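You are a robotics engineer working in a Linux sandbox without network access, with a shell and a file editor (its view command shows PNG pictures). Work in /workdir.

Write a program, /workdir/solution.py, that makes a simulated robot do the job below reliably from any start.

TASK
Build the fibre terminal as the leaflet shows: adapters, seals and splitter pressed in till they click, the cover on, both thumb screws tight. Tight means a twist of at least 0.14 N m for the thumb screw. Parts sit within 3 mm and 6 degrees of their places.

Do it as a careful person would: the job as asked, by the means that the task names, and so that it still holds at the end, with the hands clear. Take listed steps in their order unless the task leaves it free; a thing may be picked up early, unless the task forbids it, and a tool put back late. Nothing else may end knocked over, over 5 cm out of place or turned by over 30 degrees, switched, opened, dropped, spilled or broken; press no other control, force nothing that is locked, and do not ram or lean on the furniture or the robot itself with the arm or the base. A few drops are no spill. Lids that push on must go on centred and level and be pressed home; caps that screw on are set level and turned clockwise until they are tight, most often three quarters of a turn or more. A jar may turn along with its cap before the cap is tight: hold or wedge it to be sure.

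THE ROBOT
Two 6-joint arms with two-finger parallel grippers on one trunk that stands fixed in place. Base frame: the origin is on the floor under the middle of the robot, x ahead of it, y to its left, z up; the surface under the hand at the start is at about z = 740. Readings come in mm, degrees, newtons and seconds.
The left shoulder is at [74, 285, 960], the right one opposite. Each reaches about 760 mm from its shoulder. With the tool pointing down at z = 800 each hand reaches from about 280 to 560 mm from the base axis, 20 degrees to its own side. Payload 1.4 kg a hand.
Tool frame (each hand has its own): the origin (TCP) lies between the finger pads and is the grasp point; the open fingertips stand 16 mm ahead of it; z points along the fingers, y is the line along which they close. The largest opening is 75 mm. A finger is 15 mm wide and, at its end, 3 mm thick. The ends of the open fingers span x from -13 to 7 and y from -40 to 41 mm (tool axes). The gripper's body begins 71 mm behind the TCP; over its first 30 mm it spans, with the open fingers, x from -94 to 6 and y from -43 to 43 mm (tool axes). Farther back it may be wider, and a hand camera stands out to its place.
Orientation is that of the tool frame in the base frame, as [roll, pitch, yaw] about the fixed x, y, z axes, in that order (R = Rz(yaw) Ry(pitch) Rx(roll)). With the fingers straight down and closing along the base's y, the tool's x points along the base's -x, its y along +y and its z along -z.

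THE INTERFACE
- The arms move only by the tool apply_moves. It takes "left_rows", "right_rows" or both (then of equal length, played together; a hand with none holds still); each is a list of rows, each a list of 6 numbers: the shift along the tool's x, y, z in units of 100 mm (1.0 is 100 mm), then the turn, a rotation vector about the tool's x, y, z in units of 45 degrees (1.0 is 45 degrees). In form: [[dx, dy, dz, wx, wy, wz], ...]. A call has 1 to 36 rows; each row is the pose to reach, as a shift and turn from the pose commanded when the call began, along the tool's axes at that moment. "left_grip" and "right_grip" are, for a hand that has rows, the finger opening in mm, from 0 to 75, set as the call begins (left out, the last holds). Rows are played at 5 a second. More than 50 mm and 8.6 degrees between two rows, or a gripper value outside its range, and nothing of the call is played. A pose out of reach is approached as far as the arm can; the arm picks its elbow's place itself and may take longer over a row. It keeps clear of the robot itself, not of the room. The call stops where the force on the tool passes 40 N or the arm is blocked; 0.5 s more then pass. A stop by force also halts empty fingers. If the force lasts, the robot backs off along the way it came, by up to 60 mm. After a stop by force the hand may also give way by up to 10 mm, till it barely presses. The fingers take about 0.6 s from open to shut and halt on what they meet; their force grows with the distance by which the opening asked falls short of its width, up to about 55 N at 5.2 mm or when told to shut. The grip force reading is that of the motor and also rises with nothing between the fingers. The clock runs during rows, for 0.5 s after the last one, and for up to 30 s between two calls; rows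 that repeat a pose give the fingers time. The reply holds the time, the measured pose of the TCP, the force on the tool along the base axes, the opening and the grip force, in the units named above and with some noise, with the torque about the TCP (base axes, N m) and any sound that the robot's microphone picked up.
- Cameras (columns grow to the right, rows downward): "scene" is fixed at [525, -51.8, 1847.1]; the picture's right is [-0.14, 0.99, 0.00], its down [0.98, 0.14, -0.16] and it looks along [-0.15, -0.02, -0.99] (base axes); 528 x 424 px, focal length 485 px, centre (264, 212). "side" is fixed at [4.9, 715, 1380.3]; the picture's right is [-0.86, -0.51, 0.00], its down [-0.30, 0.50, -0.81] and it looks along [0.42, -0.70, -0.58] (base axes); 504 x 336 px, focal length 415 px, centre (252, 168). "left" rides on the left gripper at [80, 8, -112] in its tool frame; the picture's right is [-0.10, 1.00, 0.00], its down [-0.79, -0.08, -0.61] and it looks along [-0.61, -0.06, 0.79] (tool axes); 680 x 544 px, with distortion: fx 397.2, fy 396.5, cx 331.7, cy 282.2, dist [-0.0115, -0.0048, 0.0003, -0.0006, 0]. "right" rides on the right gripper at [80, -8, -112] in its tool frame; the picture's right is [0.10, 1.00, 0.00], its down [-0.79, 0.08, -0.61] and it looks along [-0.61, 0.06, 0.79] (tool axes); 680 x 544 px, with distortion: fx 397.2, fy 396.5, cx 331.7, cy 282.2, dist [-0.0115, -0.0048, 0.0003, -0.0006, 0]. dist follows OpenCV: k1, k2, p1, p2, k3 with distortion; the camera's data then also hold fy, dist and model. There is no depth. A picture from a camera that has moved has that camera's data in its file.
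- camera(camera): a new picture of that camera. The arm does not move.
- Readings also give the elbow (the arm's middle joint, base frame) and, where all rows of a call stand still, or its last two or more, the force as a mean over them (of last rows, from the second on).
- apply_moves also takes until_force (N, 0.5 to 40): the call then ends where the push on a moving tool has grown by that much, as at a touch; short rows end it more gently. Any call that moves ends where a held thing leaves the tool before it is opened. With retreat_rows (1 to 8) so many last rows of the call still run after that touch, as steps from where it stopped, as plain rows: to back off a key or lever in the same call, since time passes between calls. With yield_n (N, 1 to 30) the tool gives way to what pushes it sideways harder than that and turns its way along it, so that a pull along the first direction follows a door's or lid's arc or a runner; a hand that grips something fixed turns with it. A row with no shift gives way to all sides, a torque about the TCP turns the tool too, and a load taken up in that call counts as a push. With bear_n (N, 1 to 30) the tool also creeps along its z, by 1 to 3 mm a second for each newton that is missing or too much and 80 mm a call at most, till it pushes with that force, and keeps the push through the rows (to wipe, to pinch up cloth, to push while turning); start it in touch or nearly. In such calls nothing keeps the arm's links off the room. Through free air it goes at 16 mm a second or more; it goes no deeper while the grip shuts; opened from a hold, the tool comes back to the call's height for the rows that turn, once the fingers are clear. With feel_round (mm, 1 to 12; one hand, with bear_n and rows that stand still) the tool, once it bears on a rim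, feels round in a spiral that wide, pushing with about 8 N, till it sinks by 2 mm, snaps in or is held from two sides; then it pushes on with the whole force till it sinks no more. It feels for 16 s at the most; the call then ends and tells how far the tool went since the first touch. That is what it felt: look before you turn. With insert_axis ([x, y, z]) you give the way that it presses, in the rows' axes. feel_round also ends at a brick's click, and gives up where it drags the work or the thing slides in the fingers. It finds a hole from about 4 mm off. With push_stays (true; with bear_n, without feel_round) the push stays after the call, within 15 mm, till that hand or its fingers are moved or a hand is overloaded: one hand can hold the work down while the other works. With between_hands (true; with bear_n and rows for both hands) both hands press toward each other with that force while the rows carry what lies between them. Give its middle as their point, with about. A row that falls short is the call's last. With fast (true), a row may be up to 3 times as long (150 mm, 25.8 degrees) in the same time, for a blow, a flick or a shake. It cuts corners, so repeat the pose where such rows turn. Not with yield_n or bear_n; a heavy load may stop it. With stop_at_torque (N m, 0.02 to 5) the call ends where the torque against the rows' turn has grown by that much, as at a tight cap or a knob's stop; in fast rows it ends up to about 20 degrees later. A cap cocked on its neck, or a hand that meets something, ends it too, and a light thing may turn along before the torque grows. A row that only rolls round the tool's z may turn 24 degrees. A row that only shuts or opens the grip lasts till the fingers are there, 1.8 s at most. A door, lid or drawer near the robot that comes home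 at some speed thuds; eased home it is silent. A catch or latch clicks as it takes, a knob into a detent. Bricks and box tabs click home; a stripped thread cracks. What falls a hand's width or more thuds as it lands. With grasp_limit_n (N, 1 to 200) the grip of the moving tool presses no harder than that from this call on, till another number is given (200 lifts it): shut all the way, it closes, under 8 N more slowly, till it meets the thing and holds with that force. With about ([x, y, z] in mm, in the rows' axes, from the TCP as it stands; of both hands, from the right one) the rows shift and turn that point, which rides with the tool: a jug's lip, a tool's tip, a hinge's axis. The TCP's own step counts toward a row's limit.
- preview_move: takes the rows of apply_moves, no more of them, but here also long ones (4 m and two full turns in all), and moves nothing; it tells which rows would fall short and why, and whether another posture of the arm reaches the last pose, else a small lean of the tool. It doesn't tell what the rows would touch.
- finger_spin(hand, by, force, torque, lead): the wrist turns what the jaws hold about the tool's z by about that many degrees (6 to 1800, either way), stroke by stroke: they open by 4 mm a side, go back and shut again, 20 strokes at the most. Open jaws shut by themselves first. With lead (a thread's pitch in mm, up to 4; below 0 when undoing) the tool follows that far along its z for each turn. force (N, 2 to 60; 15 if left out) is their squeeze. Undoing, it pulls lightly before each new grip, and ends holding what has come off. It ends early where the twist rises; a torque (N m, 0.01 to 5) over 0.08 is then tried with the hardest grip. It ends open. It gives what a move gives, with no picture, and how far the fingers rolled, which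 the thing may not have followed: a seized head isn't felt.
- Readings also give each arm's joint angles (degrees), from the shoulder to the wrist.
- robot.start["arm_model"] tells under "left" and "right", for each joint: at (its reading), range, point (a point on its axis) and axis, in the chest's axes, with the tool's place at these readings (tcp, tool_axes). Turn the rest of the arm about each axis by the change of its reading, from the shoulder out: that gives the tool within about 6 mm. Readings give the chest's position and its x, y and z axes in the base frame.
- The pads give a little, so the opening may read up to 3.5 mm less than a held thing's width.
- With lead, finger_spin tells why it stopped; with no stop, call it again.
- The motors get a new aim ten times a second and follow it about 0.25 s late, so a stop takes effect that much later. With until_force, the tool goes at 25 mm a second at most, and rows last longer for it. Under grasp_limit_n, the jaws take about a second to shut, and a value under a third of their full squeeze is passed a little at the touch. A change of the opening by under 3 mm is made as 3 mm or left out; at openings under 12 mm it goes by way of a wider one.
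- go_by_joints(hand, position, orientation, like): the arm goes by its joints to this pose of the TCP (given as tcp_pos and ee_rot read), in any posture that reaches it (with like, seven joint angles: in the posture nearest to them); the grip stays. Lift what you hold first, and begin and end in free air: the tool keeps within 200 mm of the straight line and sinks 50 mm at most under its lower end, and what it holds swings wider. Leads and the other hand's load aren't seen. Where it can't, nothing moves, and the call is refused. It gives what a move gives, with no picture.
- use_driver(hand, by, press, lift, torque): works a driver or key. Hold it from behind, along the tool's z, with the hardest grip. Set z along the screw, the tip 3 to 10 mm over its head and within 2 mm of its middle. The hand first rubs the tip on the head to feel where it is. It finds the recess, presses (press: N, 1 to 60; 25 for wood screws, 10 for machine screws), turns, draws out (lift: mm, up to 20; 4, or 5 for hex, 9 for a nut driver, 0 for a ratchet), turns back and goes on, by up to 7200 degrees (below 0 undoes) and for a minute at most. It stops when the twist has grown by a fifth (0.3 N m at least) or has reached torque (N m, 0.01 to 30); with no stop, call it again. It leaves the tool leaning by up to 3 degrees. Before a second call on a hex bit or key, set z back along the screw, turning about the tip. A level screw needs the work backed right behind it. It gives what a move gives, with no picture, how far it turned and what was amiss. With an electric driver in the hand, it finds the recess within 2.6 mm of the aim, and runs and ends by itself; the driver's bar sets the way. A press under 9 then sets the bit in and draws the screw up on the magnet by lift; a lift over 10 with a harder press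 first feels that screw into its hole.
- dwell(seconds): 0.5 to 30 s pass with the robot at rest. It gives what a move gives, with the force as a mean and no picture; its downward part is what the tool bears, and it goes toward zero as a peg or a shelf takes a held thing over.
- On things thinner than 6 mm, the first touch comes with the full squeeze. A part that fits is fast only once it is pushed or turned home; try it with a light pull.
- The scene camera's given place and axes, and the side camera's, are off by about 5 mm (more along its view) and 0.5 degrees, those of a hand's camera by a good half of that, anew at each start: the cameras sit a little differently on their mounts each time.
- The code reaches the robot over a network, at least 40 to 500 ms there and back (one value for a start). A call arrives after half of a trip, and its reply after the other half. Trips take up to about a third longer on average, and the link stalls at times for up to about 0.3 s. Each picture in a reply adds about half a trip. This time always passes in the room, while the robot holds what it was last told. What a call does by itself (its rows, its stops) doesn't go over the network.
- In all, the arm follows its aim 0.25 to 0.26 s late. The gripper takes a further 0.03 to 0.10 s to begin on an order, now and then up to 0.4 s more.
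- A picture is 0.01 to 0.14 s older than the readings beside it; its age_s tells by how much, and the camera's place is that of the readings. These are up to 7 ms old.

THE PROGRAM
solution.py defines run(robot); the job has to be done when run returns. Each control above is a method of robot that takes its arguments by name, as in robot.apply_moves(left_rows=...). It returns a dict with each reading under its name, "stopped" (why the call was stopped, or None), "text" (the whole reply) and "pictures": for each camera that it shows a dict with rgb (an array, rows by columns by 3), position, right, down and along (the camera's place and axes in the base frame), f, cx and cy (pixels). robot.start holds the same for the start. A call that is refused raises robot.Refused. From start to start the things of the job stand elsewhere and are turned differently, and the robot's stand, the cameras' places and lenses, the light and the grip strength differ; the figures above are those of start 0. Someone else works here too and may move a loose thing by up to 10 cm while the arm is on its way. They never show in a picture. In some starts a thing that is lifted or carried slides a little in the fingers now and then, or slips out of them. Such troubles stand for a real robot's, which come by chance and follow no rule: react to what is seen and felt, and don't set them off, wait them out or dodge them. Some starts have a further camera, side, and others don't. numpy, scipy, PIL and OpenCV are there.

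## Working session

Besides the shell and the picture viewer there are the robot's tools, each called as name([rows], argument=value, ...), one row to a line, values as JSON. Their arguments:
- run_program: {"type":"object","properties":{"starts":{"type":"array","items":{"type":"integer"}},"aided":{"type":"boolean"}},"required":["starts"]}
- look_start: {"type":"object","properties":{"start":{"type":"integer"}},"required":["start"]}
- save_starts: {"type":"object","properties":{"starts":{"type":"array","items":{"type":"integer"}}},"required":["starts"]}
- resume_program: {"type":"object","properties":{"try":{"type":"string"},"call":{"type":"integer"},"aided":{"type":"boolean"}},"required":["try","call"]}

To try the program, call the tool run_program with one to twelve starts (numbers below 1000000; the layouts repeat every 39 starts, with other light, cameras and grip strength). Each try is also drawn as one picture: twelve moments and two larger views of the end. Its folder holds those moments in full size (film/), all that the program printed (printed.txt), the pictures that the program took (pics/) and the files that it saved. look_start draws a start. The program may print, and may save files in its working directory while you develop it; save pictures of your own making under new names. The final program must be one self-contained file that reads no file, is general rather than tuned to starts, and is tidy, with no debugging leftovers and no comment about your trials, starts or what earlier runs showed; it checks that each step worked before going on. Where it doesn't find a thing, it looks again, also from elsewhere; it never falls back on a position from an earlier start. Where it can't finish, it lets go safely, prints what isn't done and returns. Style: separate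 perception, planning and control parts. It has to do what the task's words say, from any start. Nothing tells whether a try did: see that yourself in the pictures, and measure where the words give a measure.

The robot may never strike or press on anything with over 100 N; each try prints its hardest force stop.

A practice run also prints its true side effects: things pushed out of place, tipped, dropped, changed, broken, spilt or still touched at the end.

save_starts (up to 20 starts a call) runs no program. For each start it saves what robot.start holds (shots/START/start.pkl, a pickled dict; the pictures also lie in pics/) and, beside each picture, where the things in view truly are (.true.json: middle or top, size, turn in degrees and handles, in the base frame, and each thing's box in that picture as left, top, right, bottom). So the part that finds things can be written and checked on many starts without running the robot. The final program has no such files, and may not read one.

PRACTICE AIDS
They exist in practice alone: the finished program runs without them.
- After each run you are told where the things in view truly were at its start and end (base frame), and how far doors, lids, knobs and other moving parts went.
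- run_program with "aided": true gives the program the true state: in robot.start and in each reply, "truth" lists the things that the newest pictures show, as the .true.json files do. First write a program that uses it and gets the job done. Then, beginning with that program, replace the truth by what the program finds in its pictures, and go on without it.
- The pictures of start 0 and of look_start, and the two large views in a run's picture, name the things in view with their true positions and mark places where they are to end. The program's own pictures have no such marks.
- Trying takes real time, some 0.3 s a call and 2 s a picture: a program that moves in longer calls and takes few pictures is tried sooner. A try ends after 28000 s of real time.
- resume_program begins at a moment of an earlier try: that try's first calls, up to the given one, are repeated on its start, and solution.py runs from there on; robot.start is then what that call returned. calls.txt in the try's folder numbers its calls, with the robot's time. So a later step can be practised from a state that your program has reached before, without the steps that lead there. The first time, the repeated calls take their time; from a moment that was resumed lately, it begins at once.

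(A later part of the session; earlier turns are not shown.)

```bash
cd /workdir && ls -la . src dev && wc -l src/*.py dev/*.py
```

```text
.:
total 48
drwxr-xr-x  9 agent agent 4096 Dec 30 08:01 .
drwxr-xr-x 22 root  root  4096 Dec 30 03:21 ..
drwxr-xr-x  3 agent agent 4096 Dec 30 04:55 dev
drwxr-xr-x  2 agent agent 4096 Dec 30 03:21 pics
drwxr-xr-x 35 agent agent 4096 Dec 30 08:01 runs
drwxr-xr-x 42 agent agent 4096 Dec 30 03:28 shots
-rw-r--r--  1 agent agent 3747 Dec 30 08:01 solution.py
drwxr-xr-x  2 agent agent 4096 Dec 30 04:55 src
drwxr-xr-x  3 agent agent 4096 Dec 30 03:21 start0
drwxr-xr-x  2 agent agent 4096 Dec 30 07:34 tmp
-rw-r--r--  1 agent agent 1484 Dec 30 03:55 tools_common.py

dev:
total 48
drwxr-xr-x 3 agent agent  4096 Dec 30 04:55 .
drwxr-xr-x 9 agent agent  4096 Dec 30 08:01 ..
drwxr-xr-x 2 agent agent  4096 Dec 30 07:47 __pycache__
-rw-r--r-- 1 agent agent  3698 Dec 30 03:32 base.py
-rw-r--r-- 1 agent agent   189 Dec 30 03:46 load.py
-rw-r--r-- 1 agent agent  7801 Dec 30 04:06 models.py
-rw-r--r-- 1 agent agent  2794 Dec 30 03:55 pfit.py
-rw-r--r-- 1 agent agent 10233 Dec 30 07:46 rig.py
-rw-r--r-- 1 agent agent  1596 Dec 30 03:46 viz.py

src:
total 64
drwxr-xr-x 2 agent agent  4096 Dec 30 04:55 .
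drwxr-xr-x 9 agent agent  4096 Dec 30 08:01 ..
-rw-r--r-- 1 agent agent  2706 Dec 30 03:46 a_geometry.py
-rw-r--r-- 1 agent agent  7174 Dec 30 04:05 b_shape.py
-rw-r--r-- 1 agent agent 10814 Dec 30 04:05 c_edges.py
-rw-r--r-- 1 agent agent  6725 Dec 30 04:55 d_things.py
-rw-r--r-- 1 agent agent  3431 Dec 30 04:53 e_kinematics.py
-rw-r--r-- 1 agent agent  6306 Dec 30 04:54 f_calibration.py
-rw-r--r-- 1 agent agent  1686 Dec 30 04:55 g_sight.py
-rw-r--r-- 1 agent agent  6547 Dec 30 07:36 h_arm.py
  102 src/a_geometry.py
  134 src/b_shape.py
  209 src/c_edges.py
  164 src/d_things.py
   69 src/e_kinematics.py
  126 src/f_calibration.py
   30 src/g_sight.py
  132 src/h_arm.py
   65 dev/base.py
    5 dev/load.py
  119 dev/models.py
   43 dev/pfit.py
  149 dev/rig.py
   26 dev/viz.py
 1373 total
```

```bash
cd /workdir && cat src/a_geometry.py src/b_shape.py src/c_edges.py
```

```text
import itertools
from dataclasses import dataclass, field

import cv2
import numpy as np
from scipy.optimize import least_squares
from scipy.spatial.transform import Rotation

# =============================================================================
# Geometry. Poses are 4 x 4 matrices, in mm; angles are in degrees.
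# =============================================================================

X, Y, Z = np.eye(3)


def unit(v):
    v = np.asarray(v, float)
    return v / np.maximum(np.linalg.norm(v, axis=-1, keepdims=True), 1e-12)


def frame(rotation=None, origin=(0, 0, 0)):
    pose = np.eye(4)
    if rotation is not None:
        pose[:3, :3] = rotation
    pose[:3, 3] = origin
    return pose


def shift(x=0.0, y=0.0, z=0.0):
    return frame(None, (x, y, z))


def turn(axis, angle):
    """Pose of a turn about the x (0), y (1) or z (2) axis."""
    c, s = np.cos(np.radians(angle)), np.sin(np.radians(angle))
    i, j = (axis + 1) % 3, (axis + 2) % 3
    pose = np.eye(4)
    pose[i, i], pose[i, j], pose[j, i], pose[j, j] = c, -s, s, c
    return pose


def planar(x, y, z, yaw):
    return shift(x, y, z) @ turn(2, yaw)


def inverse(pose):
    return frame(pose[:3, :3].T, -pose[:3, :3].T @ pose[:3, 3])


def carry(pose, points):
    return np.asarray(points, float) @ pose[:3, :3].T + pose[:3, 3]


def from_twist(twist):
    """Pose from three shifts and a rotation vector."""
    return frame(cv2.Rodrigues(np.radians(np.asarray(twist[3:], float)))[0], twist[:3])


def to_twist(pose):
    return np.r_[pose[:3, 3], Rotation.from_matrix(pose[:3, :3]).as_rotvec(degrees=True)]


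def twist_map(pose):
    """Matrix that takes a small twist in the frame `pose` into the parent frame."""
    rot, p = pose[:3, :3], pose[:3, 3]
    lever = np.radians(np.cross(p, rot.T).T)
    return np.block([[rot, lever], [np.zeros((3, 3)), rot]])


def spread(sigmas, about=None):
    """Covariance of a twist with these deviations, given in the frame `about`."""
    cov = np.diag(np.square(np.asarray(sigmas, float)))
    if about is None:
        return cov
    jac = twist_map(about)
    return jac @ cov @ jac.T


def blend(a, b, share):
    return a @ from_twist(to_twist(inverse(a) @ b) * share)


def gap(a, b):
    """Distance and angle between two poses."""
    twist = to_twist(inverse(a) @ b)
    return np.linalg.norm(twist[:3]), np.linalg.norm(twist[3:])


def heading(vector):
    return np.degrees(np.arctan2(vector[1], vector[0]))


def wrap(angle, period=360.0):
    return (angle + period / 2) % period - period / 2


def angle_between(a, b):
    return np.degrees(np.arccos(np.clip(unit(a) @ unit(b), -1, 1)))


def raised(pose, height):
    return shift(z=height) @ pose
# =============================================================================
# Shapes: edges to look for, and the solids that hide them
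# =============================================================================

TABLE_COLOUR = (145, 148, 156)


class Shape:
    """Edge samples of a thing in its own frame.

    by_hue: only changes of hue count. creases: edges between two faces in view count.
    hollow: edges that are seen against the thing's own inside count.
    """

    def __init__(self, colour, spacing, by_hue=False, creases=True, hollow=False):
        self.colour, self.spacing = colour, spacing
        self.by_hue, self.creases, self.hollow = by_hue, creases, hollow
        self.runs, self.boxes, self.rods, self.outlines = [], [], [], []
        self.table = None

    def _add(self, points, *columns):
        columns = [np.broadcast_to(np.asarray(c, float), points.shape) for c in columns]
        self.runs.append(np.stack([points, *columns]))

    def _edge(self, points, tangents, normal_a, normal_b):
        cos = np.sum(normal_a * normal_b, -1, keepdims=True)
        self._add(points, tangents, normal_a, normal_b, unit(cos * normal_a - normal_b),
                  unit(cos * normal_b - normal_a), self.colour, self.colour)

    def _line(self, start, end):
        start, end = np.array(start, float), np.array(end, float)
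        count = max(1, round(np.linalg.norm(end - start) / self.spacing))
        return start + np.outer((np.arange(count) + 0.5) / count, end - start), unit(end - start)

    def _round(self, radius):
        count = 4 * max(3, round(radius * 1.6 / self.spacing))
        angles = (np.arange(count) + 0.5) * 2 * np.pi / count
        return np.c_[np.cos(angles), np.sin(angles), np.zeros(count)]

    def crease(self, start, end, normal_a, normal_b):
        """A straight convex edge between two faces."""
        self._edge(*self._line(start, end), unit(normal_a), unit(normal_b))

    def rim(self, corners, height, outward=1):
        """The edges of a top face along an anticlockwise path; outward is -1 round an opening."""
        for a, b in zip(corners, corners[1:]):
            self.crease((*a, height), (*b, height), Z, outward * unit([b[1] - a[1], a[0] - b[0], 0]))

    def border(self, corners, height, inside, outside):
        """A change of colour on a top face, round an anticlockwise path."""
        for a, b in zip(corners, corners[1:]):
            points, tangent = self._line((*a, height), (*b, height))
            self._add(points, tangent, Z, Z, np.cross(Z, tangent), -np.cross(Z, tangent), inside, outside)

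    def circle(self, x, y, height, radius, outward=1):
        """The round edge of a top face; outward is -1 round an opening."""
        radial = self._round(radius)
        self._edge(np.array([x, y, height]) + radius * radial, np.cross(Z, radial), Z, outward * radial)

    def spot(self, face, radius, inside, outside):
        """A round change of colour about the z axis of the frame `face`."""
        radial, normal = self._round(radius) @ face[:3, :3].T, face[:3, 2]
        self._add(face[:3, 3] + radius * radial, np.cross(normal, radial), normal, normal,
                  -radial, radial, inside, outside)

    def solid(self, low, high):
        self.boxes.append((low, high))

    def rod(self, x, y, bottom, top, radius):
        self.rods.append((x, y, bottom, top, radius))

    def prism(self, layers):
        """A convex solid with its edges, from upright rectangles (z, x0, y0, x1, y1), lowest first."""
        rings = [np.array([(*corner, z) for corner in rectangle(*box)], float) for z, *box in layers]
        sides = [unit(np.cross(low[1:] - low[:-1], high[:-1] - low[:-1])) for low, high in zip(rings, rings[1:])]
        faces = [np.tile(-Z, (4, 1)), *sides, np.tile(Z, (4, 1))]
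        for level, k in itertools.product(range(len(rings)), range(4)):
            self.crease(rings[level][k], rings[level][k + 1], faces[level + 1][k], faces[level][k])
            if level:
                self.crease(rings[level - 1][k], rings[level][k], faces[level][k], faces[level][k - 1])
        self.solid(np.min(rings, (0, 1)), np.max(rings, (0, 1)))

    def block(self, low, high):
        self.prism([(z, *low[:2], *high[:2]) for z in (low[2], high[2])])

    def lathe(self, profile, x=0.0, y=0.0):
        """A convex round solid with its edges, from (radius, z) pairs, lowest first."""
        slopes = [(0, -1), *((b[1] - a[1], a[0] - b[0]) for a, b in zip(profile, profile[1:])), (0, 1)]
        for (radius, z), below, above in zip(profile, slopes, slopes[1:]):
            radial = self._round(radius)
            normals = [unit(out * radial + up * Z) for out, up in (above, below)]
            self._edge(np.array([x, y, z]) + radius * radial, np.cross(Z, radial), *normals)
        for (radius, bottom), (next_radius, top) in zip(profile, profile[1:]):
            self.rod(x, y, bottom, top, min(radius, next_radius))
            if radius == next_radius:
                self.outlines.append((x, y, bottom, top, radius))

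    def samples(self, eye):
        """Points, tangents, both faces' normals, both inward directions and both colours."""
        if self.table is None:
            self.table = np.concatenate(self.runs, 1)
        parts = [self.table]
        for x, y, bottom, top, radius in self.outlines:
            away = np.array([eye[0] - x, eye[1] - y, 0])
            cos = min(radius / max(np.linalg.norm(away), 1e-6), 1.0)
            for side in (-1, 1):
                radial = cos * unit(away) + side * np.sqrt(1 - cos ** 2) * np.cross(Z, unit(away))
                points = self._line((x, y, bottom), (x, y, top))[0] + radius * radial
                columns = (Z, unit(away), -unit(away), -radial, -radial, self.colour, self.colour)
                parts.append(np.stack([points, *(np.broadcast_to(c, points.shape) for c in columns)]))
        return np.concatenate(parts, 1)

    def blocks(self, points, rays, skin=0.25):
        """Which rays from these points run into the shape's own solids."""
        rays = np.where(np.abs(rays) < 1e-6, 1e-6, rays)
        hit = np.zeros(len(points), bool)
        if self.boxes:
            boxes = np.array(self.boxes, float)
            a = (boxes[:, 0] + skin - points[:, None]) / rays[:, None]
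            b = (boxes[:, 1] - skin - points[:, None]) / rays[:, None]
            hit |= np.any(np.maximum(np.minimum(a, b).max(2), 1.0) < np.maximum(a, b).min(2), 1)
        for x, y, bottom, top, radius in self.rods:
            offset, flat = points[:, :2] - [x, y], np.sum(rays[:, :2] ** 2, 1)
            nearest = -np.sum(offset * rays[:, :2], 1) / flat
            inside = nearest ** 2 - (np.sum(offset ** 2, 1) - (radius - skin) ** 2) / flat
            half = np.sqrt(np.maximum(inside, 0))
            a, b = (bottom + skin - points[:, 2]) / rays[:, 2], (top - skin - points[:, 2]) / rays[:, 2]
            enter = np.maximum(np.maximum(nearest - half, np.minimum(a, b)), 1.0)
            hit |= enter < np.minimum(nearest + half, np.maximum(a, b))
        return hit


def rectangle(x0, y0, x1, y1):
    return [(x0, y0), (x1, y0), (x1, y1), (x0, y1), (x0, y0)]
# =============================================================================
# Perception: fitting edge models to pictures
# =============================================================================


class View:
    """One picture with its lens, and a mask of what the hand hides in it."""

    def __init__(self, picture):
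        self.rgb = np.asarray(picture["rgb"], np.float32)
        self.smooth = cv2.GaussianBlur(self.rgb, (0, 0), 0.6)
        self.focal = np.array([picture["f"], picture.get("fy", picture["f"])], float)
        self.centre = np.array([picture["cx"], picture["cy"]], float) - 0.5
        self.lens = np.array(picture.get("dist", np.zeros(5)), float)
        axes = np.column_stack([picture["right"], picture["down"], picture["along"]])
        u, _, vt = np.linalg.svd(axes)
        self.read_pose = frame(u @ vt, picture["position"])
        self.pose = self.read_pose
        self.hidden = np.zeros(self.rgb.shape[:2], np.uint8)

    def project(self, points):
        """Pixels of points given in the camera's frame."""
        xy = points[..., :2] / np.maximum(points[..., 2:], 1.0)
        x, y = xy[..., 0], xy[..., 1]
        r2 = np.minimum(x * x + y * y, 3.0)
        k1, k2, p1, p2, k3 = self.lens
        radial = 1 + r2 * (k1 + r2 * (k2 + r2 * k3))
        bent = np.stack([x * radial + 2 * p1 * x * y + p2 * (r2 + 2 * x * x),
                         y * radial + p1 * (r2 + 2 * y * y) + 2 * p2 * x * y], -1)
        return bent * self.focal + self.centre

    def pixels(self, points):
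        """Pixels of points given in the base frame."""
        return self.project(carry(inverse(self.pose), points))

    def on_level(self, pixels, height):
        """Where the rays through these pixels meet a level plane."""
        matrix = np.array([[self.focal[0], 0, self.centre[0]], [0, self.focal[1], self.centre[1]], [0, 0, 1]])
        flat = cv2.undistortPoints(np.asarray(pixels, float).reshape(-1, 1, 2), matrix, self.lens)[:, 0]
        rays = np.c_[flat, np.ones(len(flat))] @ self.pose[:3, :3].T
        reach = (height - self.pose[2, 3]) / np.minimum(rays[:, 2], -1e-3)
        return self.pose[:3, 3] + rays * reach[:, None]

    def hide(self, points, border=3, mask=None):
        """Mask the convex outline of points given in the camera's frame."""
        mask = self.hidden if mask is None else mask
        hull = cv2.convexHull(np.clip(self.project(points), -3000, 3000).round().astype(np.int32))
        cv2.fillConvexPoly(mask, hull, 1)
        if border:
            cv2.polylines(mask, [hull], True, 1, 2 * border + 1)

    def shows(self, pixels, mask=None, border=4):
        mask = self.hidden if mask is None else mask
        rows, cols = mask.shape
        inside = np.all((pixels >= border) & (pixels < [cols - border, rows - border]), -1)
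        at = np.clip(pixels.round().astype(int), 0, [cols - 1, rows - 1])
        return inside & (mask[at[..., 1], at[..., 0]] == 0)

    def colours(self, pixels):
        grid = np.asarray(pixels, np.float32).reshape(len(pixels), -1, 2)
        found = cv2.remap(self.smooth, grid, None, cv2.INTER_LINEAR, borderMode=cv2.BORDER_REPLICATE)
        return found.reshape(*np.shape(pixels)[:-1], 3)


@dataclass
class Edges:
    """Edge samples of a shape as one camera sees them."""
    points: np.ndarray
    tangents: np.ndarray
    inward: np.ndarray
    contrast: np.ndarray
    index: np.ndarray

    def only(self, keep):
        return Edges(*(a[keep] for a in (self.points, self.tangents, self.inward, self.contrast, self.index)))

    def in_picture(self, view, pose):
        """Points in the camera's frame, their pixels, and the normals toward each edge's own face."""
        points = carry(pose, self.points)
        pixels = view.project(points)
        along = unit(view.project(points + 0.2 * self.tangents @ pose[:3, :3].T) - pixels)
        normals = np.c_[-along[:, 1], along[:, 0]]
        side = view.project(points + 0.2 * self.inward @ pose[:3, :3].T) - pixels
        return points, pixels, normals * np.where(np.sum(side * normals, 1) < 0, -1, 1)[:, None]


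def visible_edges(view, shape, pose, mask=None):
    """The edges of `shape` at `pose` (in the camera's frame) that show, with the colour step due at each."""
    eye = inverse(pose)[:3, 3]
    up = pose[:3, :3].T @ view.pose[2, :3]
    points, tangents, normal_a, normal_b, inward_a, inward_b, colour_a, colour_b = shape.samples(eye)
    sight = unit(eye - points)
    facing_a, facing_b = np.sum(normal_a * sight, 1), np.sum(normal_b * sight, 1)
    front_a, front_b = facing_a > 0, facing_b > 0
    lit_a = colour_a * (0.68 + 0.32 * normal_a @ up)[:, None]
    lit_b = colour_b * (0.68 + 0.32 * normal_b @ up)[:, None]
    own = np.where(front_a[:, None], lit_a, lit_b)
    other = np.where((front_a & front_b)[:, None], lit_b, TABLE_COLOUR)
    inward = np.where(front_a[:, None], inward_a, inward_b)
    step = own - other
    if shape.by_hue:
        step -= step.mean(1, keepdims=True)
    grazing = front_a & front_b & (np.minimum(facing_a, facing_b) < 0.12)
    keep = (front_a | front_b) & ~grazing & (np.linalg.norm(step, axis=1) > 7)
    if not shape.creases:
        keep &= (front_a != front_b) | np.all(normal_a == normal_b, 1)
    keep &= np.abs(np.sum(tangents * sight, 1)) < 0.95
    in_camera = carry(pose, points)
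    keep &= (in_camera[:, 2] > 30) & view.shows(view.project(in_camera), mask)
    keep[keep] = ~shape.blocks(points[keep], sight[keep])
    if not shape.hollow:
        outline = keep & (front_a != front_b)
        keep[outline] = ~shape.blocks(points[outline], -sight[outline])
    return Edges(points, tangents, inward, unit(step), np.arange(len(points))).only(keep)


def edge_responses(view, pixels, normals, contrast, offsets):
    """Strength of the due colour step at offsets along each normal, in [0, 1), and its raw size."""
    along = np.c_[normals[:, 1], -normals[:, 0]]
    line = pixels[:, None] + offsets[None, :, None] * normals[:, None]
    colours = sum(view.colours(line + k * along[:, None]) for k in (-1.2, 0, 1.2)) / 3
    slope = np.gradient(np.einsum("nkc,nc->nk", colours, contrast), offsets, axis=1)
    relative = np.maximum(slope, 0) / (colours.mean(2) + 25)
    return relative / (relative + 0.025), slope


def match_edges(view, pixels, normals, contrast, reach):
    """Offset along each normal to the likeliest edge within `reach` pixels, and its strength."""
    offsets = np.arange(-np.ceil(reach) - 1, np.ceil(reach) + 1.1, 0.5)
    strength, slope = edge_responses(view, pixels, normals, contrast, offsets)
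    peak = (slope[:, 1:-1] >= slope[:, :-2]) & (slope[:, 1:-1] > slope[:, 2:])
    nearness = np.exp(-0.5 * (offsets[1:-1] / (0.6 * reach + 0.5)) ** 2)
    merit = peak * strength[:, 1:-1] ** 2 * nearness
    best, rows = merit.argmax(1) + 1, np.arange(len(pixels))
    before, at, after = (slope[rows, best + k] for k in (-1, 0, 1))
    fine = np.clip(0.5 * (before - after) / np.minimum(before - 2 * at + after, -1e-6), -0.5, 0.5)
    return offsets[best] + 0.5 * fine, np.where(merit.max(1) > 0, strength[rows, best], 0)


def edge_jacobian(view, pose, edges, points, normals):
    """How far each edge moves along its normal per unit of the shape's own twist."""
    lens = np.c_[normals * view.focal, -np.sum(normals * view.focal * points[:, :2], 1) / points[:, 2]]
    by_shift = (lens / points[:, 2:]) @ pose[:3, :3]
    return np.c_[by_shift, np.radians(np.cross(edges.points, by_shift))]


@dataclass
class Fit:
    pose: np.ndarray
    cov: np.ndarray
    quality: float
    count: int


def refine(view, shape, start, prior, cov, reaches=(4, 2.5, 1.5, 1.5), mask=None):
    """Pull the shape's pose from `start` onto the picture's edges, held by the prior and its covariance."""
    pose, belief = start, np.linalg.inv(cov)
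    for reach in reaches:
        edges = visible_edges(view, shape, pose, mask)
        if len(edges.points) < 12:
            return Fit(prior, cov, 0.0, 0)
        _, pixels, normals = edges.in_picture(view, pose)
        offsets, strength = match_edges(view, pixels, normals, edges.contrast, reach)
        found = pixels + offsets[:, None] * normals
        noise = 0.35 * np.sqrt(max(len(pixels) / 25, 1))
        for _ in range(4):
            points = carry(pose, edges.points)
            miss = np.sum((found - view.project(points)) * normals, 1)
            weight = strength ** 2 / (1 + (miss / (0.35 * reach)) ** 2) / noise ** 2
            jac = edge_jacobian(view, pose, edges, points, normals)
            info = jac.T @ (jac * weight[:, None]) + belief
            pull = jac.T @ (weight * miss) - belief @ to_twist(inverse(prior) @ pose)
            pose = pose @ from_twist(np.linalg.solve(info, pull))
    quality = np.mean(np.minimum(strength / 0.5, 1) * np.exp(-0.5 * (miss / 0.8) ** 2))
    return Fit(pose, np.linalg.inv(info), float(quality), len(miss))


def slide(view, shape, pose, reach, mask=None, keep=1):
    """The best few poses that shift the shape in the picture by up to `reach` pixels, with their scores."""
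    edges = visible_edges(view, shape, pose, mask)
    if len(edges.points) < 12:
        return []
    edges = edges.only(np.linspace(0, len(edges.points) - 1, min(len(edges.points), 220)).astype(int))
    _, pixels, normals = edges.in_picture(view, pose)
    span = int(np.ceil(reach * 1.42)) + 1
    strength, _ = edge_responses(view, pixels, normals, edges.contrast, np.arange(-span, span + 1.0))
    strength = cv2.dilate(strength.astype(np.float32), np.ones((1, 3), np.uint8))
    steps = np.arange(-reach, reach + 0.1, 1.0 if reach < 15 else 2.0)
    moves = np.stack(np.meshgrid(steps, steps), -1)
    across = (moves @ normals.T).round().astype(int) + span
    score = strength[np.arange(len(pixels)), across].mean(-1).astype(np.float32)
    tops = np.argwhere(score >= cv2.dilate(score, np.ones((5, 5), np.uint8)))
    tops = sorted(map(tuple, tops), key=lambda at: -score[at])[:keep]
    middle = carry(pose, edges.points.mean(0))
    found = []
    for at in tops:
        target = middle + np.r_[moves[at] / view.focal * middle[2], 0]
        swing = np.degrees(np.cross(unit(middle), unit(target)))
        found.append((float(score[at]), from_twist(np.r_[0, 0, 0, swing]) @ pose))
    return found


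def search(view, shape, guesses, cov, reach, mask=None, tries=3):
    """Best fit from any of the guessed poses, each of which may be `reach` pixels off."""
    starts = [(score, pose, guess) for guess in guesses
              for score, pose in slide(view, shape, guess, reach, mask, tries)]
    starts.sort(key=lambda start: -start[0])
    fits = [refine(view, shape, pose, guess, cov, (6, 4, 2.5, 1.5, 1.5), mask) for _, pose, guess in starts[:tries]]
    return max(fits, key=lambda fit: fit.quality, default=Fit(guesses[0], cov, 0.0, 0))
```

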